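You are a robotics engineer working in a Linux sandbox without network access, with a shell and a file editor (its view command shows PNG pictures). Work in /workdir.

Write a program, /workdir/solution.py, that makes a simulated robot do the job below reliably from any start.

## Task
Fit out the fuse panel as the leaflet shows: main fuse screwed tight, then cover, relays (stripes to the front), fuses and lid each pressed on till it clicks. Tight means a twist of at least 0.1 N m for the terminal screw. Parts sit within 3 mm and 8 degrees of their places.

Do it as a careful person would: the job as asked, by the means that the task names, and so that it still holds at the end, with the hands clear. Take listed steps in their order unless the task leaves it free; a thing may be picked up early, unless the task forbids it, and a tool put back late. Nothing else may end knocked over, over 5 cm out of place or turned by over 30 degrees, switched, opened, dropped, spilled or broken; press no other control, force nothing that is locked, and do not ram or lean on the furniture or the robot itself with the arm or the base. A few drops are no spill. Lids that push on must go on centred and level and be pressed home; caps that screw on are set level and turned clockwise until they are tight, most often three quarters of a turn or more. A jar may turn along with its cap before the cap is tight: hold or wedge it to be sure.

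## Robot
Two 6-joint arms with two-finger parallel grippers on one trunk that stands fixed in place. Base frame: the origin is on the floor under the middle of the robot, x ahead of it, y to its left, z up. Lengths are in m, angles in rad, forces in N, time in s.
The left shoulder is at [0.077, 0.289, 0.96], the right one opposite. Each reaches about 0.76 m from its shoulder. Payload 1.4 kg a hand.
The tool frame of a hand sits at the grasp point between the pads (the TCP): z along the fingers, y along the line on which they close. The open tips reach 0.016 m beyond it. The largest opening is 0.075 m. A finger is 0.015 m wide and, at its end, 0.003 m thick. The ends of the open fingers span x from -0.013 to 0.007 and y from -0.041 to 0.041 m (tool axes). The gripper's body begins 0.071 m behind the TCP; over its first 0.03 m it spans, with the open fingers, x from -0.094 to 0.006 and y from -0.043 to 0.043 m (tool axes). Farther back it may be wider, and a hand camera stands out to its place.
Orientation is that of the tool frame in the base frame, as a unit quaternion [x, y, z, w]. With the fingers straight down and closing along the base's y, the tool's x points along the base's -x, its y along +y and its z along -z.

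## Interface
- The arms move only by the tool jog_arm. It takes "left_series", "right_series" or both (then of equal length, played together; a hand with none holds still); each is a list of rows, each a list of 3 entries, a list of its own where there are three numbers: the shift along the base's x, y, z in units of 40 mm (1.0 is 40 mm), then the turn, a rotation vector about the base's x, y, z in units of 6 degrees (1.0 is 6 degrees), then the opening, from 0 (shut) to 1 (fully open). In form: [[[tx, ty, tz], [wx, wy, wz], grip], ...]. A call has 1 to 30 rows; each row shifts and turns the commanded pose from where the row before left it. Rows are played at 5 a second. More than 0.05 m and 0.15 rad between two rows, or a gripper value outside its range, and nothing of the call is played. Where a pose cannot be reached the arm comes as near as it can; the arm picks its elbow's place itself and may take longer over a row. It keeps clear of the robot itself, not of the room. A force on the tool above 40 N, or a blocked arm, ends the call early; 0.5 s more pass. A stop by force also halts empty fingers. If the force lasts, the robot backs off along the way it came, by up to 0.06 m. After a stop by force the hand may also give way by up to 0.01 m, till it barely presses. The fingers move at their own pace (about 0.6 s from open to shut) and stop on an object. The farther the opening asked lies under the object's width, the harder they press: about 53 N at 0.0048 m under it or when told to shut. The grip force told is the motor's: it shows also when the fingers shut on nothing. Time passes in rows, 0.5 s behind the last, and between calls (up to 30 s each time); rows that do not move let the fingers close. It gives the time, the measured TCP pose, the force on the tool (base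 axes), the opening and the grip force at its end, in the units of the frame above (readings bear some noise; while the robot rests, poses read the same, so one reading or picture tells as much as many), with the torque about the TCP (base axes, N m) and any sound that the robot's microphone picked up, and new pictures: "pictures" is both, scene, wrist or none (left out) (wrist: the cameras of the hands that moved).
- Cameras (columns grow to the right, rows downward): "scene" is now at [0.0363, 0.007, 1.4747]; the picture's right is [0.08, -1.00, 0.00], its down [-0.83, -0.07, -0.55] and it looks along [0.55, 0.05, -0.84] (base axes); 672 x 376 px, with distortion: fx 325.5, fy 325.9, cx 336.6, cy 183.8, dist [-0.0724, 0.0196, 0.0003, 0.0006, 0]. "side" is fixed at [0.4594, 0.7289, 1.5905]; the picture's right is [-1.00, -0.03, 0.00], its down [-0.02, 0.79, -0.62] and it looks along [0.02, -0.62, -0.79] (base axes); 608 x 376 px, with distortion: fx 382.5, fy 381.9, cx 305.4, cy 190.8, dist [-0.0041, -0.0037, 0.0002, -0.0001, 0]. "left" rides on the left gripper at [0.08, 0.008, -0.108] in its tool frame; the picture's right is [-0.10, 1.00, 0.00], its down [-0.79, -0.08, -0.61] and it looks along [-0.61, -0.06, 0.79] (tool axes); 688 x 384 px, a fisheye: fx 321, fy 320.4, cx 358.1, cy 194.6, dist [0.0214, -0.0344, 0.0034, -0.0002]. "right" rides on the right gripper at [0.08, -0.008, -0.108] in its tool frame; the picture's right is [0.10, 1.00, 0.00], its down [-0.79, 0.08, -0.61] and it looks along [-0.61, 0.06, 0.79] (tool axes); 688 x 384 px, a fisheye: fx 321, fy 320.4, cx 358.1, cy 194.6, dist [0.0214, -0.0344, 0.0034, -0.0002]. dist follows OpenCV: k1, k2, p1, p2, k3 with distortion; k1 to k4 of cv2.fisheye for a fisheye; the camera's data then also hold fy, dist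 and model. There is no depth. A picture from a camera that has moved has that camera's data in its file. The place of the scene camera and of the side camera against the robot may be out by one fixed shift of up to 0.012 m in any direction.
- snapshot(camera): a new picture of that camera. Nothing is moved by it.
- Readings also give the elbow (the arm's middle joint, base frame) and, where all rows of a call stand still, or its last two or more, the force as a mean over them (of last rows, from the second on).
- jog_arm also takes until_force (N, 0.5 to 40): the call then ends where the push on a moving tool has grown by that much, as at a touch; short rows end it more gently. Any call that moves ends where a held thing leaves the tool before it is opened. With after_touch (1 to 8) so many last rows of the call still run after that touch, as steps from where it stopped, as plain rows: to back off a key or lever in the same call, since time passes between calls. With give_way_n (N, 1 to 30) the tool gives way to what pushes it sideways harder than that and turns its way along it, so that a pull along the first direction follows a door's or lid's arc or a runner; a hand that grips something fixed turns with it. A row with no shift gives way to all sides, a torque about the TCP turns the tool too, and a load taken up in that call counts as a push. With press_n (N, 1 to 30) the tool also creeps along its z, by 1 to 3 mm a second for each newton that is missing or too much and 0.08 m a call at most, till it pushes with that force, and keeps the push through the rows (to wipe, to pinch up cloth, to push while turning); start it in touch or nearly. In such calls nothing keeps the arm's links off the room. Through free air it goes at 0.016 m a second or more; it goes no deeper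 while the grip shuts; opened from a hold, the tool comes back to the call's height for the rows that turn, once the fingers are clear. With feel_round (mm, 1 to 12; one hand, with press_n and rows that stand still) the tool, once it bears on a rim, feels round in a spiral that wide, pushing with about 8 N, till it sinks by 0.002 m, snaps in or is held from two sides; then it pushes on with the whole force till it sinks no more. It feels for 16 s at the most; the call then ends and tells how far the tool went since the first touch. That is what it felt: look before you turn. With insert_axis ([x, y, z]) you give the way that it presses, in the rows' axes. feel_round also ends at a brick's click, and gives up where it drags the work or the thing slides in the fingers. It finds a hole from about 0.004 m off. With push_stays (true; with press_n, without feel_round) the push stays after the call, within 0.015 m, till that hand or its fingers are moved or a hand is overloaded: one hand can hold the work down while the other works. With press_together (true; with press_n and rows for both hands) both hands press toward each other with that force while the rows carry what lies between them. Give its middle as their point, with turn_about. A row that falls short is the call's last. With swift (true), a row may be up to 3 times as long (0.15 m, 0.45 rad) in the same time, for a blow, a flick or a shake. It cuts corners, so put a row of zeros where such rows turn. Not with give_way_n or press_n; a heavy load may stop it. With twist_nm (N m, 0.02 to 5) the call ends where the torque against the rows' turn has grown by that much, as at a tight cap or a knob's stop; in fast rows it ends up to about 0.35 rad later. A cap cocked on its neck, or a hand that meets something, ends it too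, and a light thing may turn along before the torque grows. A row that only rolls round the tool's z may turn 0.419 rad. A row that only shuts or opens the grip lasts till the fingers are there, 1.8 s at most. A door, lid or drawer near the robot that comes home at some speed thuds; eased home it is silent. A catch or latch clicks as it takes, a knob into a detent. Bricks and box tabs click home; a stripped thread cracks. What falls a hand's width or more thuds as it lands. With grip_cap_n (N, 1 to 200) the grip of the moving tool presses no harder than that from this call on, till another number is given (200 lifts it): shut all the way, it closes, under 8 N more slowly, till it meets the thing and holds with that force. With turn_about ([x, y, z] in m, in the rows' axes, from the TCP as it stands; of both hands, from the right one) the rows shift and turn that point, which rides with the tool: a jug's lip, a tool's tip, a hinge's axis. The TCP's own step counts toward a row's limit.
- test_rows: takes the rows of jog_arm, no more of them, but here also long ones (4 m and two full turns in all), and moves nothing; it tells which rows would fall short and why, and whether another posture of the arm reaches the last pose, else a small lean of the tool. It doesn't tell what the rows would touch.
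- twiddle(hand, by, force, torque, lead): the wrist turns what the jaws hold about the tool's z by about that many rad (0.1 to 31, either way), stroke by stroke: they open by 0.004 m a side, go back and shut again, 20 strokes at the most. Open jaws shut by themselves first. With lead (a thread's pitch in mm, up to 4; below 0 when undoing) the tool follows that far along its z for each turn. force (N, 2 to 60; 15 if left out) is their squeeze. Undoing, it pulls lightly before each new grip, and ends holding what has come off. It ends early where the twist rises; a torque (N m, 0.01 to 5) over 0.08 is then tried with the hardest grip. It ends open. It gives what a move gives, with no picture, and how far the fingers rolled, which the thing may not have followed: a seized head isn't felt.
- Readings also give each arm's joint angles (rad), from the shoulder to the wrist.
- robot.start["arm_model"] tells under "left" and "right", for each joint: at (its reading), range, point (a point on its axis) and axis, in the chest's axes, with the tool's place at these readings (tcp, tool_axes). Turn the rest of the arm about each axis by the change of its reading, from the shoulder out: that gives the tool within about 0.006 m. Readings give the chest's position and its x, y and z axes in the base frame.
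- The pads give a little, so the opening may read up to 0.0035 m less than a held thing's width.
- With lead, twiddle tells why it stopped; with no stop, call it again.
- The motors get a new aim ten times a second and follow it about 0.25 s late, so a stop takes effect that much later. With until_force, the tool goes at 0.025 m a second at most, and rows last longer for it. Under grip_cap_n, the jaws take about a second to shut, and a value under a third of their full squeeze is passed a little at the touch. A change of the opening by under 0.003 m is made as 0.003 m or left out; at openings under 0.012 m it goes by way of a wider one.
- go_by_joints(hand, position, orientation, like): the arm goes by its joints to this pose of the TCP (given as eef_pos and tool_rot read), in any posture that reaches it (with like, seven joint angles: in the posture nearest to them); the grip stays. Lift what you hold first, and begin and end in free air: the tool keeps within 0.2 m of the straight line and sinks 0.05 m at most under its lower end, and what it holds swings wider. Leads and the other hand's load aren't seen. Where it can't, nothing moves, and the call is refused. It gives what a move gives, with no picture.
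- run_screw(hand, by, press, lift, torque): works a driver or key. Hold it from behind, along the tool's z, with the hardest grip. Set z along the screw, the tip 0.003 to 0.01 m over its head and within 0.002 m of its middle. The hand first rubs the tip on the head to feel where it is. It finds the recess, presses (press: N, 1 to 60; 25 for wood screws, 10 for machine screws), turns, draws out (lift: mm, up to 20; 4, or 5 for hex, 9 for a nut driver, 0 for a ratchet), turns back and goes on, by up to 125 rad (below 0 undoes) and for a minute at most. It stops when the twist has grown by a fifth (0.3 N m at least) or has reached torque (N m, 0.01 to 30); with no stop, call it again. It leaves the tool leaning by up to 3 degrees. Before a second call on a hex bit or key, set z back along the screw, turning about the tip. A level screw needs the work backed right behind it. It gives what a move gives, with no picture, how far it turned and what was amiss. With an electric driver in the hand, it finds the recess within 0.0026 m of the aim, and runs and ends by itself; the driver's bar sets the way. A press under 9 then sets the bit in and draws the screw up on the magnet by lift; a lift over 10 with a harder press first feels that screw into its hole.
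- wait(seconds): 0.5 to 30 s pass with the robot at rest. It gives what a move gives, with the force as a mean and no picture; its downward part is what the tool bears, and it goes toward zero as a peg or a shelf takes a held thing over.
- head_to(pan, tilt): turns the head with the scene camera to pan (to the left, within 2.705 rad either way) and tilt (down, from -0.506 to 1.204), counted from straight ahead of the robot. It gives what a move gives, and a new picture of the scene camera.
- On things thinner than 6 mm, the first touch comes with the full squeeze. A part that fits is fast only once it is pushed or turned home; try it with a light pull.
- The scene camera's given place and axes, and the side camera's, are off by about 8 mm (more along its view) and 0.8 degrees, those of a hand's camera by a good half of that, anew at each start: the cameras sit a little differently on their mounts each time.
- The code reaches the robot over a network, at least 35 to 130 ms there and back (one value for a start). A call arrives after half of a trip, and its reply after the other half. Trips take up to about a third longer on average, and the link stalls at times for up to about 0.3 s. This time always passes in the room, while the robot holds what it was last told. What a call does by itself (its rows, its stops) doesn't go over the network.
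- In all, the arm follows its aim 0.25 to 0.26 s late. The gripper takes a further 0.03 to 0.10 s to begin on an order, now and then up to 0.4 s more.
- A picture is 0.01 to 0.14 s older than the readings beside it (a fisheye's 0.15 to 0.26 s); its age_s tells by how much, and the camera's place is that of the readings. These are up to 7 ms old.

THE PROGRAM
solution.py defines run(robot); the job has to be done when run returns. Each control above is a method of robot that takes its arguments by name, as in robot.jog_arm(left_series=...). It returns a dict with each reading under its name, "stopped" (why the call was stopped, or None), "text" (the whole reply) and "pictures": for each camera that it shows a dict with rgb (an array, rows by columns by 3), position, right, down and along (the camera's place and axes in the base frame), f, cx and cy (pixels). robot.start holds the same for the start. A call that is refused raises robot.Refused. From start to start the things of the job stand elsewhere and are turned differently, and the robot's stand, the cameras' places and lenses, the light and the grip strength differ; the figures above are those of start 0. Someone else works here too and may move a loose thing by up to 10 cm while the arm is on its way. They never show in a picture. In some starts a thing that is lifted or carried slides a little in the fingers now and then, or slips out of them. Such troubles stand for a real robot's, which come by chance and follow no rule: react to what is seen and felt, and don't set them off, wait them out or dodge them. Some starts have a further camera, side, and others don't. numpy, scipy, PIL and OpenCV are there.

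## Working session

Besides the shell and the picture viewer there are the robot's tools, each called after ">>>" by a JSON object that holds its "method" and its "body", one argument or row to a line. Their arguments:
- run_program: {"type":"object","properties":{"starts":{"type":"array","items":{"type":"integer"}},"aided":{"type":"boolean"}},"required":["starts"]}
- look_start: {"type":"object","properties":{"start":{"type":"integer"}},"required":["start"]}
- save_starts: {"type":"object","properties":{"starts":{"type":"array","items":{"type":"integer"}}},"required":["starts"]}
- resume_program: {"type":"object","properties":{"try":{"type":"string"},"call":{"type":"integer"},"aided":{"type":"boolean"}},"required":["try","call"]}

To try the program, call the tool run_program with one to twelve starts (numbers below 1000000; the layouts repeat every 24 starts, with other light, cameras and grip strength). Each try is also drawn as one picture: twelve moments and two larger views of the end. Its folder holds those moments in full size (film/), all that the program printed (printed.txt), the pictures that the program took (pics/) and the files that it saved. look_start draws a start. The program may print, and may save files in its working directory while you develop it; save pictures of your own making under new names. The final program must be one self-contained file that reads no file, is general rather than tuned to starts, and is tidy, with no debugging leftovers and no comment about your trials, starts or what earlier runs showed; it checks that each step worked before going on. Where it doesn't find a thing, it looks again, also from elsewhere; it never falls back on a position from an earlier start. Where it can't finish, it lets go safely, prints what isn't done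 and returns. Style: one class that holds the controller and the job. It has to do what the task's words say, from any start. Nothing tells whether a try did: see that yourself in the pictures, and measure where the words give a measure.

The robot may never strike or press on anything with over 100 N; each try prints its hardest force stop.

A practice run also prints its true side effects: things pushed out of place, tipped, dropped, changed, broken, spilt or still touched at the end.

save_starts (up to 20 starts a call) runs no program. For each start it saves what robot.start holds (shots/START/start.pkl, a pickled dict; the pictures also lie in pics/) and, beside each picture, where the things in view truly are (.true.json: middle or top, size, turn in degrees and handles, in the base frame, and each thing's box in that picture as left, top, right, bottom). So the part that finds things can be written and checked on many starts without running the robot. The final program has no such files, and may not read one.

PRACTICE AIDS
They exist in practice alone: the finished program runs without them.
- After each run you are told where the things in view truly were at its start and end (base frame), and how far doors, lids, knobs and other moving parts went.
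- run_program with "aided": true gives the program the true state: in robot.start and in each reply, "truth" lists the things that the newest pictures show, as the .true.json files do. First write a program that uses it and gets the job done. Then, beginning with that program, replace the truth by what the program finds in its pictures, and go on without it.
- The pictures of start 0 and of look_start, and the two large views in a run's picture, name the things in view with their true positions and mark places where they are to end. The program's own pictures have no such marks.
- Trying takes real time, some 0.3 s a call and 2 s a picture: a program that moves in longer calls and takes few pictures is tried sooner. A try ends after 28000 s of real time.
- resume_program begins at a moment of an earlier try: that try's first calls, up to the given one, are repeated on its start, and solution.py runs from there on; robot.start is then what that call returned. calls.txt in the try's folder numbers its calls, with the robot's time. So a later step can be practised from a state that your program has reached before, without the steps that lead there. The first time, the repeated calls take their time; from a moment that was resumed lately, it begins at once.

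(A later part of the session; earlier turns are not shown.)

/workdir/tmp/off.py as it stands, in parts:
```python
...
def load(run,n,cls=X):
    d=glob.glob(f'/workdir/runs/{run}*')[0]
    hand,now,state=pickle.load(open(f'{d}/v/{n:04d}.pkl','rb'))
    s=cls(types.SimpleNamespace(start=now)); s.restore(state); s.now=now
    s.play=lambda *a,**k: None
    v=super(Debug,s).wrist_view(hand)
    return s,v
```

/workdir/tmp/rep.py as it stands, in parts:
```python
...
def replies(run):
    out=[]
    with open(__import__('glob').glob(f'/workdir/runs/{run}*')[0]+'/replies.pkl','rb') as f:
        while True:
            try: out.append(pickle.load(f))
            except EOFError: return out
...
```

>>> {"method": "run_program", "body": {
  "starts": [72,57,39,69]
}}

```text
start 72: the program ran to its end; ended at 938 s after 390 calls; force stops 0; side effects: none; picture: runs/067_start72/film.png
truly, at the start (base frame, m): main fuse middle [0.646, -0.123, 0.763], turned -85.0 degrees; green fuse middle [0.484, 0.302, 0.771], turned -99.0 degrees; yellow fuse middle [0.442, 0.345, 0.771], turned -99.0 degrees; red fuse middle [0.426, 0.238, 0.771], turned -99.0 degrees; orange fuse middle [0.479, 0.266, 0.771], turned -99.0 degrees; blue fuse middle [0.437, 0.309, 0.771], turned -99.0 degrees; orange fuse middle [0.49, 0.337, 0.771], turned -99.0 degrees; yellow fuse middle [0.473, 0.231, 0.771], turned -99.0 degrees; green fuse middle [0.431, 0.274, 0.771], turned -99.0 degrees; blue relay middle [0.489, -0.167, 0.773], turned -165.0 degrees; white relay middle [0.423, -0.122, 0.773], turned -75.0 degrees; white relay middle [0.474, -0.109, 0.773], turned -75.0 degrees; brown relay middle [0.439, -0.18, 0.773], turned 15.0 degrees; terminal cover middle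 [0.518, -0.334, 0.755], turned -84.0 degrees; fuse panel lid middle [0.642, 0.361, 0.772], turned -87.0 degrees; relay holder middle [0.456, -0.145, 0.753], turned -75.0 degrees
truly, at the end (base frame, m): main fuse middle [0.565, -0.053, 0.787], turned -90.0 degrees; green fuse middle [0.589, 0.172, 0.775], turned -90.0 degrees; yellow fuse middle [0.541, 0.11, 0.775], turned -90.0 degrees; red fuse middle [0.589, 0.11, 0.775], turned -90.0 degrees; orange fuse middle [0.541, 0.141, 0.775], turned -90.0 degrees; blue fuse middle [0.541, 0.172, 0.775], turned -90.0 degrees; orange fuse middle [0.589, 0.079, 0.775], turned -90.0 degrees; yellow fuse middle [0.589, 0.141, 0.775], turned -90.0 degrees; green fuse middle [0.541, 0.079, 0.775], turned -90.0 degrees; blue relay middle [0.589, 0.036, 0.778], turned -90.0 degrees; white relay middle [0.541, 0.036, 0.778], turned -90.0 degrees; white relay middle [0.589, -0.01, 0.778], turned -90.0 degrees; brown relay middle [0.541, -0.01, 0.778], turned -90.0 degrees; terminal cover middle [0.565, -0.053, 0.785], turned -90.0 degrees; fuse panel lid middle [0.565, 0.06, 0.794], turned -90.0 degrees; fuse holder middle [0.458, 0.288, 0.753], turned -99.0 degrees
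The fuse panel is fitted out.

start 57: the program ran to its end; ended at 1056 s after 409 calls; force stops 0; side effects: none; picture: runs/067_start57/film.png
truly, at the start (base frame, m): main fuse middle [0.627, -0.115, 0.763], turned -93.0 degrees; green fuse middle [0.478, 0.337, 0.771], turned -97.0 degrees; yellow fuse middle [0.435, 0.379, 0.771], turned -97.0 degrees; red fuse middle [0.421, 0.272, 0.771], turned -97.0 degrees; orange fuse middle [0.473, 0.302, 0.771], turned -97.0 degrees; blue fuse middle [0.43, 0.343, 0.771], turned -97.0 degrees; orange fuse middle [0.482, 0.373, 0.771], turned -97.0 degrees; yellow fuse middle [0.469, 0.266, 0.771], turned -97.0 degrees; green fuse middle [0.426, 0.308, 0.771], turned -97.0 degrees; blue relay middle [0.47, -0.197, 0.773], turned 178.0 degrees; white relay middle [0.419, -0.135, 0.773], turned -92.0 degrees; white relay middle [0.471, -0.137, 0.773], turned -92.0 degrees; brown relay middle [0.418, -0.195, 0.773], turned -2.0 degrees; terminal screw middle [0.602, -0.172, 0.76], turned -93.0 degrees; terminal screw middle [0.646, -0.174, 0.76], turned -93.0 degrees; terminal cover middle [0.718, -0.249, 0.755], turned -101.0 degrees
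truly, at the end (base frame, m): main fuse middle [0.565, -0.003, 0.787], turned -90.0 degrees; green fuse middle [0.589, 0.222, 0.775], turned -90.0 degrees; yellow fuse middle [0.541, 0.16, 0.775], turned -90.0 degrees; red fuse middle [0.589, 0.16, 0.775], turned -90.0 degrees; orange fuse middle [0.541, 0.191, 0.775], turned -90.0 degrees; blue fuse middle [0.541, 0.222, 0.775], turned -90.0 degrees; orange fuse middle [0.589, 0.129, 0.775], turned -90.0 degrees; yellow fuse middle [0.589, 0.191, 0.775], turned -90.0 degrees; green fuse middle [0.541, 0.129, 0.775], turned -90.0 degrees; blue relay middle [0.589, 0.086, 0.778], turned -90.0 degrees; white relay middle [0.541, 0.086, 0.778], turned -90.0 degrees; white relay middle [0.589, 0.04, 0.778], turned -90.0 degrees; brown relay middle [0.541, 0.04, 0.778], turned -90.0 degrees; terminal screw middle [0.591, -0.003, 0.782], turned -79.0 degrees; terminal screw middle [0.54, -0.003, 0.782], turned -111.0 degrees; terminal cover middle [0.565, -0.003, 0.785], turned -90.0 degrees
The fuse panel is fitted out.

start 39: the program ran to its end; ended at 1300 s after 365 calls; force stops 0; side effects: none; picture: runs/067_start39/film.png
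truly, at the start (base frame, m): main fuse middle [0.613, -0.171, 0.763], turned -93.0 degrees; green fuse middle [0.484, 0.313, 0.771], turned -101.0 degrees; yellow fuse middle [0.443, 0.357, 0.771], turned -101.0 degrees; red fuse middle [0.423, 0.251, 0.771], turned -101.0 degrees; orange fuse middle [0.477, 0.277, 0.771], turned -101.0 degrees; blue fuse middle [0.437, 0.322, 0.771], turned -101.0 degrees; orange fuse middle [0.49, 0.348, 0.771], turned -101.0 degrees; yellow fuse middle [0.471, 0.242, 0.771], turned -101.0 degrees; green fuse middle [0.43, 0.286, 0.771], turned -101.0 degrees; blue relay middle [0.458, -0.213, 0.773], turned 174.0 degrees; white relay middle [0.413, -0.148, 0.773], turned -96.0 degrees; white relay middle [0.465, -0.154, 0.773], turned -96.0 degrees; brown relay middle [0.406, -0.207, 0.773], turned -6.0 degrees; terminal cover middle [0.758, -0.28, 0.755], turned -55.0 degrees; fuse panel lid middle [0.626, 0.397, 0.772], turned -82.0 degrees; relay holder middle [0.436, -0.18, 0.753], turned -96.0 degrees
truly, at the end (base frame, m): main fuse middle [0.565, -0.053, 0.787], turned -90.0 degrees; green fuse middle [0.484, 0.313, 0.771], turned -101.0 degrees; yellow fuse middle [0.443, 0.357, 0.771], turned -101.0 degrees; red fuse middle [0.423, 0.251, 0.771], turned -101.0 degrees; orange fuse middle [0.477, 0.277, 0.771], turned -101.0 degrees; blue fuse middle [0.437, 0.322, 0.771], turned -101.0 degrees; orange fuse middle [0.49, 0.348, 0.771], turned -101.0 degrees; yellow fuse middle [0.471, 0.242, 0.771], turned -101.0 degrees; green fuse middle [0.43, 0.286, 0.771], turned -101.0 degrees; blue relay middle [0.589, 0.036, 0.778], turned -89.0 degrees; white relay middle [0.152, -0.117, 0.06], turned -97.0 degrees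; white relay middle [0.589, -0.01, 0.778], turned -90.0 degrees; brown relay middle [0.406, -0.207, 0.773], turned -7.0 degrees; terminal cover middle [0.565, -0.053, 0.785], turned -90.0 degrees; fuse panel lid middle [0.626, 0.397, 0.772], turned -82.0 degrees; relay holder middle [0.436, -0.18, 0.753], turned -96.0 degrees
the cover: the cover does not go into its place
a white relay: the relay 10 has left the fingers
a white relay: the relay 10 is lost
a white relay: the relay 10 is lost
a white relay: the relay 10 is lost
a white relay: the relay 10 is lost
a white relay: the relay 10 is lost
a white relay: the relay 10 is lost

start 69: the program ran to its end; ended at 903 s after 385 calls; force stops 0; side effects: none; picture: runs/067_start69/film.png
truly, at the start (base frame, m): main fuse middle [0.471, -0.193, 0.763], turned -78.0 degrees; green fuse middle [0.393, 0.253, 0.771], turned -113.0 degrees; yellow fuse middle [0.364, 0.305, 0.771], turned -113.0 degrees; red fuse middle [0.321, 0.206, 0.771], turned -113.0 degrees; orange fuse middle [0.379, 0.22, 0.771], turned -113.0 degrees; blue fuse middle [0.349, 0.272, 0.771], turned -113.0 degrees; orange fuse middle [0.408, 0.286, 0.771], turned -113.0 degrees; yellow fuse middle [0.365, 0.187, 0.771], turned -113.0 degrees; green fuse middle [0.335, 0.239, 0.771], turned -113.0 degrees; blue relay middle [0.368, -0.297, 0.773], turned -164.0 degrees; white relay middle [0.302, -0.253, 0.773], turned -74.0 degrees; white relay middle [0.352, -0.239, 0.773], turned -74.0 degrees; brown relay middle [0.318, -0.311, 0.773], turned 16.0 degrees; terminal screw middle [0.462, -0.254, 0.76], turned -78.0 degrees; terminal screw middle [0.505, -0.245, 0.76], turned -78.0 degrees; terminal cover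 middle [0.518, -0.351, 0.755], turned -66.0 degrees
truly, at the end (base frame, m): main fuse middle [0.465, -0.103, 0.787], turned -90.0 degrees; green fuse middle [0.489, 0.122, 0.775], turned -90.0 degrees; yellow fuse middle [0.441, 0.06, 0.775], turned -90.0 degrees; red fuse middle [0.489, 0.06, 0.775], turned -90.0 degrees; orange fuse middle [0.441, 0.091, 0.775], turned -90.0 degrees; blue fuse middle [0.441, 0.122, 0.775], turned -90.0 degrees; orange fuse middle [0.489, 0.029, 0.775], turned -90.0 degrees; yellow fuse middle [0.489, 0.091, 0.775], turned -90.0 degrees; green fuse middle [0.441, 0.029, 0.775], turned -90.0 degrees; blue relay middle [0.489, -0.014, 0.778], turned -90.0 degrees; white relay middle [0.441, -0.014, 0.778], turned -90.0 degrees; white relay middle [0.489, -0.06, 0.778], turned -90.0 degrees; brown relay middle [0.441, -0.06, 0.778], turned -90.0 degrees; terminal screw middle [0.491, -0.103, 0.782], turned -103.0 degrees; terminal screw middle [0.44, -0.103, 0.782], turned -127.0 degrees; terminal cover middle [0.465, -0.103, 0.785], turned -90.0 degrees
The fuse panel is fitted out.
```

```bash
cd /workdir; cat brief.sh tight.sh; for s in 72 57 69; do echo == $s; ./tight.sh 067_start$s 2>&1 | tail -8 | cut -c1-200; grep -c "" runs/067_start$s/dbg.txt; grep "TROUBLE\|SLID\|MOVED" runs/067_start$s/dbg.txt | cut -c1-200; tail -1 runs/067_start$s/dbg.txt; done; grep -n "=====\|TROUBLE\|SLID\|MOVED\|<<" runs/067_start39/dbg.txt | grep -v "turned 98" | cut -c1-250 | tail -40
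```

```text
#!/bin/bash
# brief.sh [run-glob] : short form of dbg.txt
d=$(ls -d /workdir/runs/${1:-}* | tail -1); echo $d
grep -E "=====|TROUBLE|FAILED|MOVED|SLID|peck|pick|<<|Error|File|strokes|turned" $d/dbg.txt | grep -v "jog_arm [0-9.]*  stops so" | cut -c1-${2:-170}
#!/bin/bash
d=$(ls -d /workdir/runs/${1:-}* | tail -1); python3 - $d <<'P'
import sys,re
out=[];prev=None
for l in open(sys.argv[1]+'/dbg.txt'):
    if re.search(r'=====.*(tight|driver)|TROUBLE|SLID|FELT|Error|File|strokes|lifted|\] twist',l): out.append('\n'+l.strip()[:150]+'\n')
    m=re.search(r'hover (\d+) \[(.*?)\] tilt \S+ (.*)',l)
    if m:
        T=eval(m[3]); e=[float(x) for x in m[2].split()]
        if prev and len(prev)==len(T): d=max(((a[0]-b[0]+5)%360-5 for a,b in zip(prev,T))); 
        else: d=0
        prev=T; out.append(f'{d:.0f}°' + ('!' if max(map(abs,e))>2 else '')+' ')
    m=re.search(r'\] rise (\S+)',l)
    if m: out.append(f'r{float(m[1]):.1f} ')
    m=re.search(r'turned (\S+) twist (\S+) (\S+)',l)
    if m: out.append(f'h{float(m[3]):.1f}| ')
print(''.join(out).replace('\n\n','\n'))
P
== 72
[174] twist 0.25 -0.0051 []
0° r1.0 h-3.2| 
[177] twist 0.0318 -0.0042 []
[178] twist 0.24 -0.0045 []
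[179] twist 0.36 -0.0044 []
[180] lifted []
[180] ===== 6 putting the screwdriver back 521.30 cpu 64.73

1033
[390] CHECKPOINT end call 390 t 937.70 real 2984.66
== 57
[187] twist 0.21 -0.0049 []
[188] twist 0.20 -0.0049 []
[189] twist 0.24 -0.0048 []
[190] twist 0.26 -0.0050 []
[191] twist 0.31 -0.0047 []
[192] lifted []
[192] ===== 6 putting the screwdriver back 580.90 cpu 101.28

1107
[409] CHECKPOINT end call 409 t 1056.00 real 3646.33
== 69
0° r1.2 h-2.2| 
[172] twist 0.0092 -0.0032 []
[173] twist -0.0129 -0.0033 []
[174] twist 0.28 -0.0034 []
[175] twist 0.36 -0.0033 []
[176] lifted []
[176] ===== 6 putting the screwdriver back 496.00 cpu 68.70

1010
[385] CHECKPOINT end call 385 t 902.80 real 2827.58
1:[0] ===== 0 finding the parts 0.00 cpu 1.20
16:[7] ===== 1 laying the main fuse 14.90 cpu 5.27
68:[23] ===== 2 starting screw 0 52.30 cpu 12.46
98:[34] ===== 3 starting screw 1 76.70 cpu 17.61
135:[47] ===== 4 tightening screw 0 108.00 cpu 22.22
348:[108]    << jog_arm 307.60 stopped in row 15 (right hand): the torque grew by the amount asked; the commanded pose is now the measured one stopped in row 15 (right hand): the torque grew by the amount asked; the commanded pose is now the measured
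360:[113] ===== 5 tightening screw 1 314.10 cpu 51.48
548:[166]    << jog_arm 489.00 stopped in row 18 (right hand): the torque grew by the amount asked; the commanded pose is now the measured one stopped in row 18 (right hand): the torque grew by the amount asked; the commanded pose is now the measured
566:[173]    << jog_arm 500.20 stopped in row 6 (right hand): the torque grew by the amount asked; the commanded pose is now the measured one stopped in row 6 (right hand): the torque grew by the amount asked; the commanded pose is now the measured o
576:[177] ===== 6 putting the screwdriver back 505.50 cpu 70.22
596:[184] ===== 7 the cover 520.40 cpu 71.82
607:[187] MOVED cover [-53.13  76.65   0.00] 18.88
680:[209] TROUBLE the cover the cover does not go into its place 
684:[212]    << jog_arm 600.20 stopped in row 7 (right hand): the force on the tool changed by as much as was asked; the commanded pose now lies on the row's line, as far along as the tool got stopped in row 7 (right hand): the force on the tool chan
712:[225]    << jog_arm 625.40  heard: snap
714:[228] ===== 8 a blue relay 628.50 cpu 97.50
761:[245]    << jog_arm 679.80  heard: snap
763:[248] ===== 9 a white relay 683.00 cpu 110.19
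789:[259]    << jog_arm 710.10  heard: snap
791:[262] ===== 10 a white relay 713.10 cpu 115.04
802:[268]    << jog_arm 726.70 stopped in row 8 (right hand): the held thing left the tool; the commanded pose is now the measured one heard: thud, thud | stopped in row 8 (right hand): the held thing left the tool; the commanded pose is now the meas
803:[269] TROUBLE a white relay the relay 10 has left the fingers 
863:[285] TROUBLE a white relay the relay 10 is lost 
923:[301] TROUBLE a white relay the relay 10 is lost 
985:[317] TROUBLE a white relay the relay 10 is lost 
1047:[333] TROUBLE a white relay the relay 10 is lost 
1109:[349] TROUBLE a white relay the relay 10 is lost 
1169:[365] TROUBLE a white relay the relay 10 is lost 
```

View /workdir/runs/067_start39/film.png

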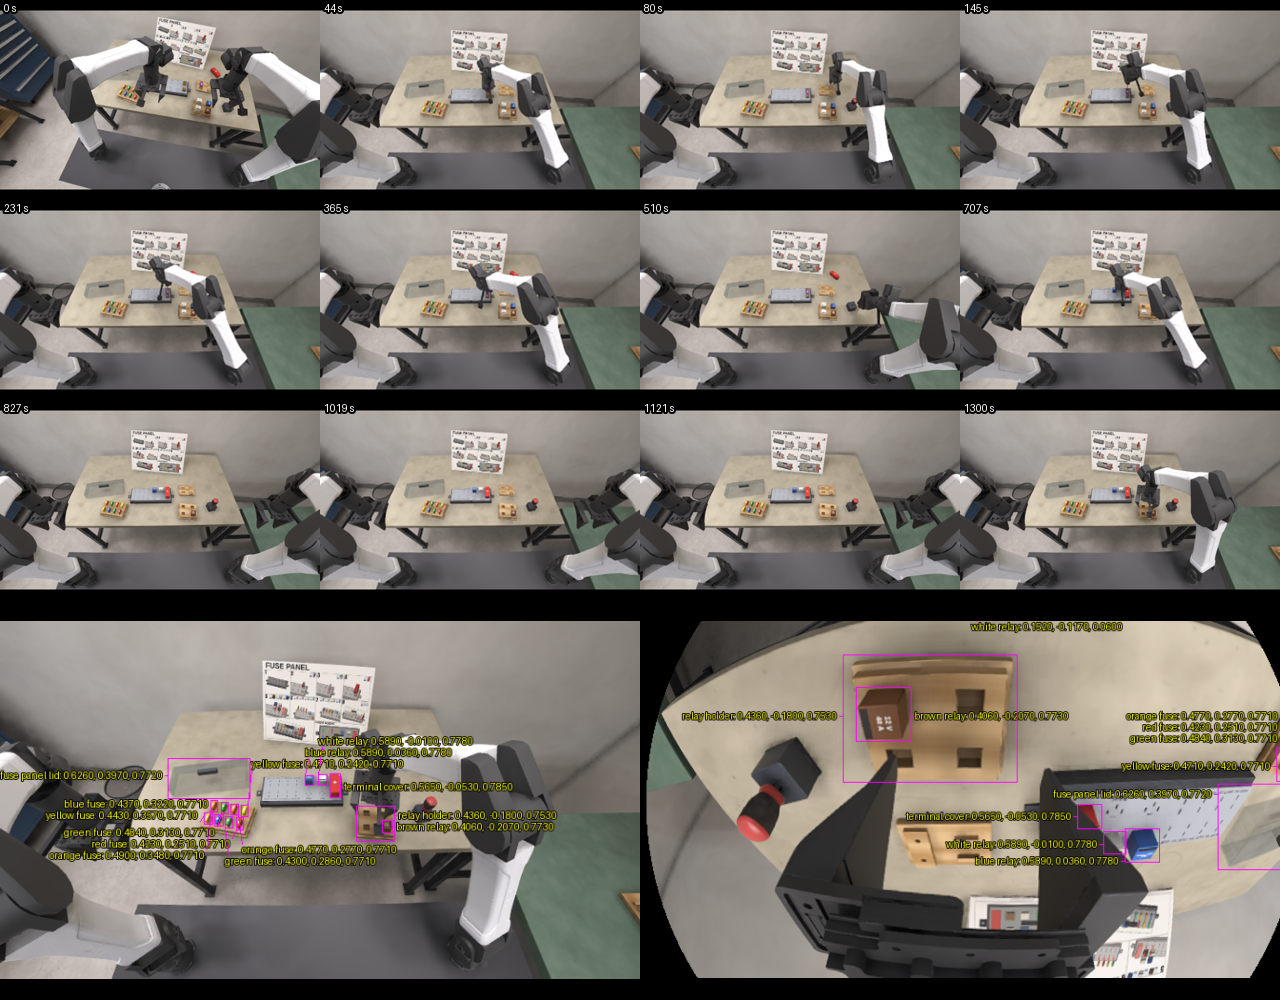

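```bash
cd /workdir && sed -n 791,806p runs/067_start39/dbg.txt | cut -c1-330; grep -n -B12 "left the tool" runs/061_start75/dbg.txt | cut -c1-250; cat > tmp/rows.py <<'EOF'
import sys,pickle,numpy as np
np.set_printoptions(linewidth=200,suppress=True,precision=3)
D='/workdir/runs/'+sys.argv[1]; lo,hi=int(sys.argv[2]),int(sys.argv[3])
with open(D+'/replies.pkl','rb') as f:
    while True:
        try: n,k,kw,r=pickle.load(f)
        except EOFError: break
        if lo<=n<=hi:
            for h in('left','right'):
                if h+'_series' in kw:
                    rows=kw[h+'_series']; print(n,h,'t',r['t'],{a:b for a,b in kw.items() if 'series' not in a},'pos',r[h+'_eef_pos'],'open',r[h+'_opening'],'grip',r[h+'_finger_force'],'F',r[h+'_contact_force'],r['stopped'])
                    for x in rows: print('     ',np.array(x[0])*40,np.array(x[1])*6,round(x[2],3))
EOF
python tmp/rows.py 067_start39 266 269; ls runs/067_start39/film
```

```text
[262] ===== 10 a white relay 713.10 cpu 115.04
[262] CHECKPOINT s10 call 262 t 713.10 real 2405.43
[262] pick relay 10 right tilt 35.00 heading -6.53 margin 0.74
[262] travel room 25.35 lift 0.0150
[263] locate relay rack 0.75 309 [ 0.59 -0.59  0.18] [ 0.11 -0.12  0.08]
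[263]    shift 0.90
[264] locate relay rack 0.74 319 [-0.88  0.76 -0.78] [ 0.05 -0.10  0.18]
[264]    shift 1.49
[266] shut t 722.00 tip [-149.52 -207.92   11.32] F [ 0.06 -0.21  0.62] M [ 0.01 -0.02  0.04] open 27.00 51.80
[266] hold relay 10 [0.27 0.55 1.28] [-0.16 -0.12  0.12]
[267] travel room 35.74 lift 0.0500
[268]    << jog_arm 726.70 stopped in row 8 (right hand): the held thing left the tool; the commanded pose is now the measured one heard: thud, thud | stopped in row 8 (right hand): the held thing left the tool; the commanded pose is now the measured one
[269] TROUBLE a white relay the relay 10 has left the fingers 
[269] travel room 61.91 lift 0
[271] survey stand [ 0.48 -0.35] -98.27 0.79
[271] survey fuse rack [0.47 0.31] -6.00 0.57
751-[261] press 21 t 665.50 tip [-24.67 -25.18  10.44] F [-2.40 -1.00 23.80] M [ 0.06 -0.24 -0.06] open 27.00 55.70
752-[264] ===== 11 a brown relay 668.30 cpu 94.77
753-[264] CHECKPOINT s11 call 264 t 668.30 real 2478.80
754-[264] pick relay 11 right tilt 15.00 heading 102.14 margin 0.44
755-[264] travel room 21.04 lift 0.0150
756-[265] locate relay rack 0.84 265 [-0.08  0.27 -0.70] [ 0.04 -0.17 -0.02]
757-[265]    shift 0.88
758-[266] locate relay rack 0.85 262 [-0.45  1.91 -0.76] [ 0.10 -0.18  0.26]
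759-[266]    shift 1.98
760-[268] shut t 677.40 tip [-145.77 -253.10   10.28] F [-0.03 -0.02  1.26] M [-0.05  0.05  0.02] open 27.00 56.40
761-[268] hold relay 11 [ 0.84 -0.74  0.32] [-0.05  0.04  0.10]
762-[269] travel room 22.54 lift 0.0500
763:[270]    << jog_arm 681.10 stopped in row 5 (right hand): the held thing left the tool; the commanded pose is now the measured one stopped in row 5 (right hand): the held thing left the tool; the commanded pose is now the measured one
266 right t 722.0 {'grip_cap_n': 200} pos [0.406, -0.1445, 0.794] open 0.027 grip 51.8 F [0.2, -0.5, 0.0] None
      [0. 0. 0.] [0. 0. 0.] 0.0
267 right t 723.2 {} pos [0.4059, -0.1452, 0.8103] open 0.027 grip 51.8 F [1.6, 0.8, -1.6] None
      [ 0.015 -0.029  5.593] [-0.002  0.004  0.   ] 0.0
      [ 0.015 -0.029  5.593] [-0.002  0.004  0.   ] 0.0
      [ 0.015 -0.029  5.593] [-0.002  0.004  0.   ] 0.0
268 right t 726.7 {'pictures': 'wrist'} pos [0.5186, -0.006, 0.8741] open 0.0 grip 38.9 F [-1.0, -1.5, -0.5] stopped in row 8 (right hand): the held thing left the tool; the commanded pose is now the measured one
      [-0.  0. 25.] [ 0. -0. -0.] 0.0
      [ 0.  0. 25.] [0. 0. 0.] 0.0
      [25.763 23.513  6.893] [-0.01   0.009  0.789] 0.0
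      [23.429 23.867  4.788] [-0.011  0.007  0.79 ] 0.0
      [20.873 23.948  2.722] [-0.011  0.004  0.79 ] 0.0
      [18.123 23.745  0.72 ] [-0.011  0.002  0.791] 0.0
      [15.213 23.248 -1.198] [-0.012 -0.001  0.791] 0.0
      [12.177 22.455 -3.008] [-0.012 -0.003  0.792] 0.0
      [ 9.053 21.363 -4.69 ] [-0.012 -0.006  0.792] 0.0
      [ 5.876 19.979 -6.228] [-0.012 -0.008  0.793] 0.0
      [  0.      0.    -20.648] [0. 0. 0.] 0.0
      [ 0.     0.    -8.849] [0. 0. 0.] 0.0
      [0. 0. 0.] [0. 0. 0.] 0.0
269 right t 728.0 {} pos [0.5181, -0.0071, 0.8728] open 0.0341 grip 0.1 F [0.4, 0.7, 0.4] None
      [0. 0. 0.] [0. 0. 0.] 0.46
00_0s.png
01_44s.png
02_80s.png
03_145s.png
04_231s.png
05_365s.png
06_510s.png
07_707s.png
08_827s.png
09_1019s.png
10_1121s.png
11_1300s.png
```

```bash
cd /workdir && python tmp/rows.py 061_start75 269 272; sed -n 763,775p runs/061_start75/dbg.txt | cut -c1-200; grep -h "thud" runs/06[1-6]*/dbg.txt runs/053*/dbg.txt | cut -c1-150; cat runs/061_start75/printed.txt | tail -5 | cut -c1-1500; ls runs/061_start75 runs/067_start39
```

```text
269 right t 678.6 {} pos [0.365, -0.2497, 0.8074] open 0.027 grip 56.1 F [-0.5, -1.0, -2.1] None
      [ 0.022 -0.02   5.637] [-0. -0. -0.] 0.0
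      [ 0.022 -0.02   5.637] [-0. -0. -0.] 0.0
      [ 0.022 -0.02   5.637] [-0. -0. -0.] 0.0
270 right t 681.1 {'pictures': 'wrist'} pos [0.389, -0.2364, 0.865] open 0.0 grip 43.5 F [-1.8, 0.0, -0.5] stopped in row 5 (right hand): the held thing left the tool; the commanded pose is now the measured one
      [ 0.  0. 25.] [ 0. -0.  0.] 0.0
      [ 0.  0. 25.] [0. 0. 0.] 0.0
      [10.356  4.962  2.539] [-2.083  0.733 -6.414] 0.0
      [9.946 6.252 2.306] [-1.936  0.514 -6.495] 0.0
      [9.556 7.525 2.01 ] [-1.777  0.3   -6.569] 0.0
      [9.19  8.769 1.659] [-1.608  0.094 -6.635] 0.0
      [8.854 9.968 1.263] [-1.429 -0.105 -6.694] 0.0
      [ 8.55  11.111  0.833] [-1.239 -0.297 -6.746] 0.0
      [ 8.28  12.184  0.383] [-1.041 -0.48  -6.789] 0.0
      [ 8.045 13.177 -0.074] [-0.835 -0.655 -6.826] 0.0
      [ 7.843 14.081 -0.523] [-0.62  -0.821 -6.854] 0.0
      [ 7.672 14.886 -0.949] [-0.399 -0.977 -6.875] 0.0
      [ 7.528 15.585 -1.339] [-0.171 -1.124 -6.889] 0.0
      [ 7.405 16.172 -1.68 ] [ 0.063 -1.262 -6.894] 0.0
      [ 7.294 16.643 -1.959] [ 0.303 -1.39  -6.893] 0.0
      [ 7.187 16.994 -2.168] [ 0.546 -1.508 -6.884] 0.0
      [ 7.073 17.222 -2.299] [ 0.794 -1.615 -6.867] 0.0
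      [ -0.    -0.   -20.24] [-0.  0.  0.] 0.0
      [-0.    -0.    -8.674] [-0.  0.  0.] 0.0
      [0. 0. 0.] [0. 0. 0.] 0.0
271 right t 682.1 {} pos [0.3891, -0.2363, 0.8651] open 0.0339 grip 0.1 F [0.2, -1.2, -0.1] None
      [0. 0. 0.] [0. 0. 0.] 0.46
272 right t 685.5 {} pos [0.2414, -0.4476, 0.9682] open 0.0339 grip 0.0 F [0.9, -0.8, 0.3] None
      [ -3.505 -23.314   8.605] [-1.116  0.602 -6.59 ] 0.46
      [ -5.26  -22.513   8.534] [-1.079  0.619 -6.598] 0.46
      [ -6.91  -21.579   8.452] [-1.044  0.634 -6.604] 0.46
      [ -8.447 -20.524   8.357] [-1.012  0.648 -6.61 ] 0.46
      [ -9.861 -19.36    8.251] [-0.981  0.659 -6.615] 0.46
      [-11.145 -18.101   8.133] [-0.954  0.67  -6.619] 0.46
      [-12.295 -16.761   8.004] [-0.928  0.68  -6.623] 0.46
      [-13.306 -15.353   7.864] [-0.905  0.689 -6.625] 0.46
      [-14.175 -13.891   7.714] [-0.884  0.698 -6.627] 0.46
      [-14.9   -12.39    7.553] [-0.866  0.707 -6.627] 0.46
      [-15.483 -10.862   7.383] [-0.849  0.716 -6.627] 0.46
      [-15.924  -9.321   7.203] [-0.835  0.727 -6.626] 0.46
      [-16.225  -7.78    7.014] [-0.822  0.738 -6.625] 0.46
[270]    << jog_arm 681.10 stopped in row 5 (right hand): the held thing left the tool; the commanded pose is now the measured one stopped in row 5 (right hand): the held thing left the tool; the comm
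[271]    << jog_arm 682.10  heard: thud, thud, thud
[271] TROUBLE a brown relay the relay 11 has left the fingers 
[271] travel room 91.63 lift 0
[273] survey stand [ 0.51 -0.37] 30.87 0.87
[273] survey fuse rack [0.44 0.32] -12.00 0.64
[273] survey relay rack [ 0.40 -0.22] 12.38 0.96
[273] survey tray [ 0.58 -0.20] -32.07 0.84
[273] survey lid [0.60 0.34] -12.00 0.94
[273] travel room 115.51 lift 0
[274] locate relay rack 0.92 209 [ 0.70 -2.67 -0.38] [-0.04 -0.02 -0.20]
[274]    shift 2.54
[274] fit relay 11 0.25 26 [ 2.47 -2.53  1.01  3.17  0.94 -0.73]
[271]    << jog_arm 682.10  heard: thud, thud, thud
a brown relay: the relay 11 has left the fingers
a brown relay: the relay 11 is lost
a brown relay: the relay 11 is lost
a brown relay: the relay 11 is lost
a brown relay: the relay 11 is lost
runs/061_start75:
calls.txt
ck_end.pkl
ck_s1.pkl
ck_s10.pkl
ck_s11.pkl
ck_s2.pkl
ck_s3.pkl
ck_s4.pkl
ck_s5.pkl
ck_s6.pkl
ck_s7.pkl
ck_s8.pkl
ck_s9.pkl
dbg.txt
film
film.png
pics
printed.txt
replies.pkl
solution.py
v

runs/067_start39:
calls.txt
ck_end.pkl
ck_s1.pkl
ck_s10.pkl
ck_s2.pkl
ck_s3.pkl
ck_s4.pkl
ck_s5.pkl
ck_s6.pkl
ck_s7.pkl
ck_s8.pkl
ck_s9.pkl
dbg.txt
film
film.png
pics
printed.txt
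replies.pkl
solution.py
v
```

```bash
cd /workdir && sed -n 596,714p runs/067_start39/dbg.txt | grep -v "shift" | cut -c1-170
```

```text
[184] ===== 7 the cover 520.40 cpu 71.82
[184] CHECKPOINT s7 call 184 t 520.40 real 1755.65
[184] travel room 37.05 lift 0
[185] locate cover 0.77 115 [-9.17 -0.74 -2.35] [-0.06  0.27  9.39]
[185] pick cover right tilt 59.00 heading 23.39 margin 0.43
[185] travel room 33.06 lift 0
[186] locate cover 0.81 121 [-53.05  76.55   0.64] [ 0.06 -0.03 18.96]
[187] locate cover 0.79 118 [-53.05  76.62   0.63] [ 0.06 -0.03 18.89]
[187] MOVED cover [-53.13  76.65   0.00] 18.88
[187] pick cover right tilt 57.00 heading 52.27 margin 0.18
[187] travel room 20.92 lift 0
[188] locate cover 0.86 95 [-0.78  1.79  0.38] [-0.00 -0.03 -0.96]
[189] locate cover 0.87 98 [0.23 0.39 0.93] [ 0.00 -0.05 -0.35]
[191] shut t 545.80 tip [ 144.58 -258.02  -10.05] F [-0.40 -0.22  0.86] M [0.00 0.00 0.00] open 28.60 52.20
[191] hold cover [ 0.31  1.51 -0.27] [-0.32 -0.12  0.15]
[192] travel room 35.79 lift 0.0750
[193] locate panel 0.71 277 [ 0.32 -0.46 -0.15] [ 0.05  0.02 -0.06]
[193] fit cover 0.71 37 [-0.01 -0.14  0.59 -0.04  0.02  0.02]
[193] fit cover 0.71 37 [-0.04 -0.15  0.62 -0.04  0.00  0.02]
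[193] off seat [-0.60  1.04 42.03] [-0.51  0.16  0.38] F [ 0.40 -0.30  1.50] 552.20
[194] locate panel 0.65 191 [ 0.84 -0.77 -1.20] [-0.00 -0.02 -0.04]
[194] fit cover 0.58 30 [-0.03 -0.00  0.03 -0.02  0.00  0.00]
[194] fit cover 0.58 30 [-0.05 -0.01  0.03 -0.02  0.00  0.00]
[194] off seat [-0.46  0.00 20.09] [-0.27  0.22 -0.03] F [-2.30 -1.50  0.50] 554.10
[195] locate panel 0.63 167 [-1.07  0.03 -1.75] [-0.05  0.07  0.11]
[195] off seat [ 2.45  0.06 16.23] [ 0.56 -0.71 -0.19] F [2.10 1.70 3.80] 556.30
[195] peck [0.00 0.00] [0.00 0.00] [ 2.45  0.06 16.23] 
[196] locate panel 0.64 170 [-0.97 -0.20 -1.73] [-0.04  0.08  0.12]
[196] off seat [ 2.31 -0.66 16.34] [ 0.51 -0.71 -0.36] F [1.20 2.30 4.20] 559.10
[196] peck [0.00 0.00] [-1.00 -0.04] [ 2.31 -0.66 16.34] 
[197] locate panel 0.64 171 [-1.16 -0.45 -2.34] [-0.11  0.10  0.18]
[197] off seat [ 0.37 -0.50 17.45] [ 0.52 -0.74 -0.57] F [-1.80 -0.40  6.30] 562.00
[197] peck [-0.75  0.00] [-2.00  0.42] [ 0.37 -0.50 17.45] 
[198] locate panel 0.65 171 [-1.03 -0.19 -2.19] [-0.10  0.08  0.12]
[198] off seat [ 0.94  0.96 17.45] [ 0.51 -0.87 -0.51] F [-1.20 -0.40  6.40] 564.80
[198] peck [0.75 0.25] [-2.79  0.76] [ 0.94  0.96 17.45] 
[199] locate panel 0.66 172 [-0.57 -0.53 -2.22] [-0.08  0.06  0.10]
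[199] off seat [ 0.24  0.69 17.37] [ 0.34 -0.95 -0.70] F [-2.40 -1.90  6.30] 567.60
[199] peck [-0.25  0.75] [-2.92  0.27] [ 0.24  0.69 17.37] 
[200] locate panel 0.67 176 [-0.78 -1.07 -2.63] [-0.09  0.09  0.12]
[200] off seat [-0.25 -0.35 17.34] [ 0.20 -0.82 -0.67] F [-3.10 -1.60  7.10] 570.40
[200] peck [-0.50 -0.75] [-3.27  0.31] [-0.25 -0.35 17.34] 
[202] locate panel 0.63 199 [ 0.58 -0.66  0.19] [ 0.02 -0.07 -0.03]
[202] fit cover 0.62 32 [-0.02  0.02 -0.22 -0.01 -0.01 -0.00]
[202] fit cover 0.63 33 [-0.03  0.02 -0.25 -0.00  0.00 -0.00]
[202] off seat [-0.81 -0.22 20.51] [0.17 0.24 0.07] F [-1.10 -0.40  0.60] 572.40
[203] locate panel 0.64 169 [-0.95 -0.38 -2.15] [-0.07  0.08  0.11]
[203] off seat [ 2.08  0.06 16.11] [ 0.46 -0.56 -0.24] F [0.10 1.00 3.30] 575.10
[203] peck [-1.00  0.25] [0.00 0.00] [ 2.08  0.06 16.11] 
[204] locate panel 0.63 165 [-1.59  0.95 -2.09] [-0.09  0.04  0.15]
[204] off seat [ 2.28 -0.60 15.94] [ 0.28 -0.42 -0.38] F [0.10 0.70 3.80] 577.80
[204] peck [1.00 0.00] [-1.00  0.13] [ 2.28 -0.60 15.94] 
[205] locate panel 0.66 178 [-1.24 -0.00 -1.70] [-0.07  0.07  0.17]
[205] off seat [-0.12 -0.84 17.16] [ 0.31 -0.85 -0.52] F [-0.40 -0.10  6.20] 580.70
[205] peck [-1.25 -0.50] [-1.89  0.55] [-0.12 -0.84 17.16] 
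[206] locate panel 0.63 167 [-1.27  0.09 -1.91] [-0.08  0.08  0.12]
[206] off seat [ 1.64  0.12 16.20] [ 0.37 -0.71 -0.31] F [ 1.90 -0.30  3.30] 583.50
[206] peck [ 1.25 -0.75] [-2.69  0.79] [ 1.64  0.12 16.20] 
[207] locate panel 0.62 169 [-1.35  0.60 -2.28] [-0.00  0.07  0.17]
[207] off seat [-0.82  0.71 17.04] [ 0.29 -0.81 -0.36] F [-1.10  0.20  6.80] 586.30
[207] peck [-1.00  1.00] [-2.96  0.18] [-0.82  0.71 17.04] 
[208] locate panel 0.60 166 [-0.60 -0.59 -2.49] [-0.02  0.11  0.11]
[208] off seat [-1.56  0.74 17.13] [ 0.20 -0.84 -0.35] F [-1.90  0.20  5.90] 589.00
[208] peck [-1.75  0.25] [-3.09  0.38] [-1.56  0.74 17.13] 
[209] TROUBLE the cover the cover does not go into its place 
[210] travel room 21.91 lift 0.0500
[211] fit cover 0.81 42 [-0.02  0.04 -0.04 -0.02  0.00 -0.01]
[211] fit cover 0.81 42 [-0.03  0.05 -0.04 -0.03  0.00 -0.00]
[212]    << jog_arm 600.20 stopped in row 7 (right hand): the force on the tool changed by as much as was asked; the commanded pose now lies on the row's line, as far alo
[212] off seat [ 3.36 -1.68  2.00] [-0.36 -1.06  0.55] F [2.00 0.50 1.30] 600.20
[214] travel room 29.48 lift 0.0150
[215] locate cover 0.78 117 [ 3.25 -1.92 -1.20] [-0.05  0.05 -0.23]
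[215] pick cover right tilt 57.00 heading 50.72 margin 0.20
[215] travel room 29.39 lift 0
[216] locate cover 0.87 88 [-0.87  0.15  0.53] [-0.02 -0.00  0.70]
[217] locate cover 0.86 97 [ 0.35 -0.20  0.69] [-0.02 -0.03 -0.22]
[219] shut t 612.70 tip [ 149.32 -261.00   -8.31] F [-1.43  0.18  0.86] M [-0.02  0.00  0.02] open 28.30 51.90
[219] hold cover [-1.28 -0.75 -0.86] [-0.25 -0.46 -0.24]
[220] travel room 35.49 lift 0.0750
[221] locate panel 0.67 272 [-0.33  0.12 -0.97] [-0.02  0.06 -0.04]
[221] fit cover 0.87 45 [ 0.12 -0.11  0.61 -0.01  0.01  0.02]
[221] fit cover 0.85 44 [ 0.18 -0.12  0.62 -0.01 -0.01  0.01]
[221] off seat [-0.08 -2.30 40.75] [-0.35  0.05 -0.02] F [-0.50 -1.50 -0.20] 618.50
[222] locate panel 0.65 194 [-0.53  0.81 -0.29] [ 0.12 -0.05  0.08]
[222] fit cover 0.67 35 [ 0.08 -0.03 -0.25  0.01 -0.02  0.00]
[222] fit cover 0.67 35 [ 0.12 -0.02 -0.27  0.01 -0.01 -0.00]
[222] off seat [-0.36 -1.01 19.84] [-0.21  0.37 -0.11] F [-0.10 -0.50  0.70] 620.30
[223] locate panel 0.62 152 [-1.74  1.66 -1.12] [-0.06  0.03  0.15]
[223] off seat [ 1.78 -0.32 12.69] [ 0.25 -0.21 -0.05] F [ 3.90  1.10 -0.40] 622.60
[223] peck [0.00 0.00] [0.00 0.00] [ 1.78 -0.32 12.69] 
[225]    << jog_arm 625.40  heard: snap
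[225] press 14 t 625.40 tip [   2.54 -112.97   17.58] F [ 2.90  1.90 10.20] M [-0.23  0.41 -0.14] open 28.30 52.30
[228] ===== 8 a blue relay 628.50 cpu 97.50
```

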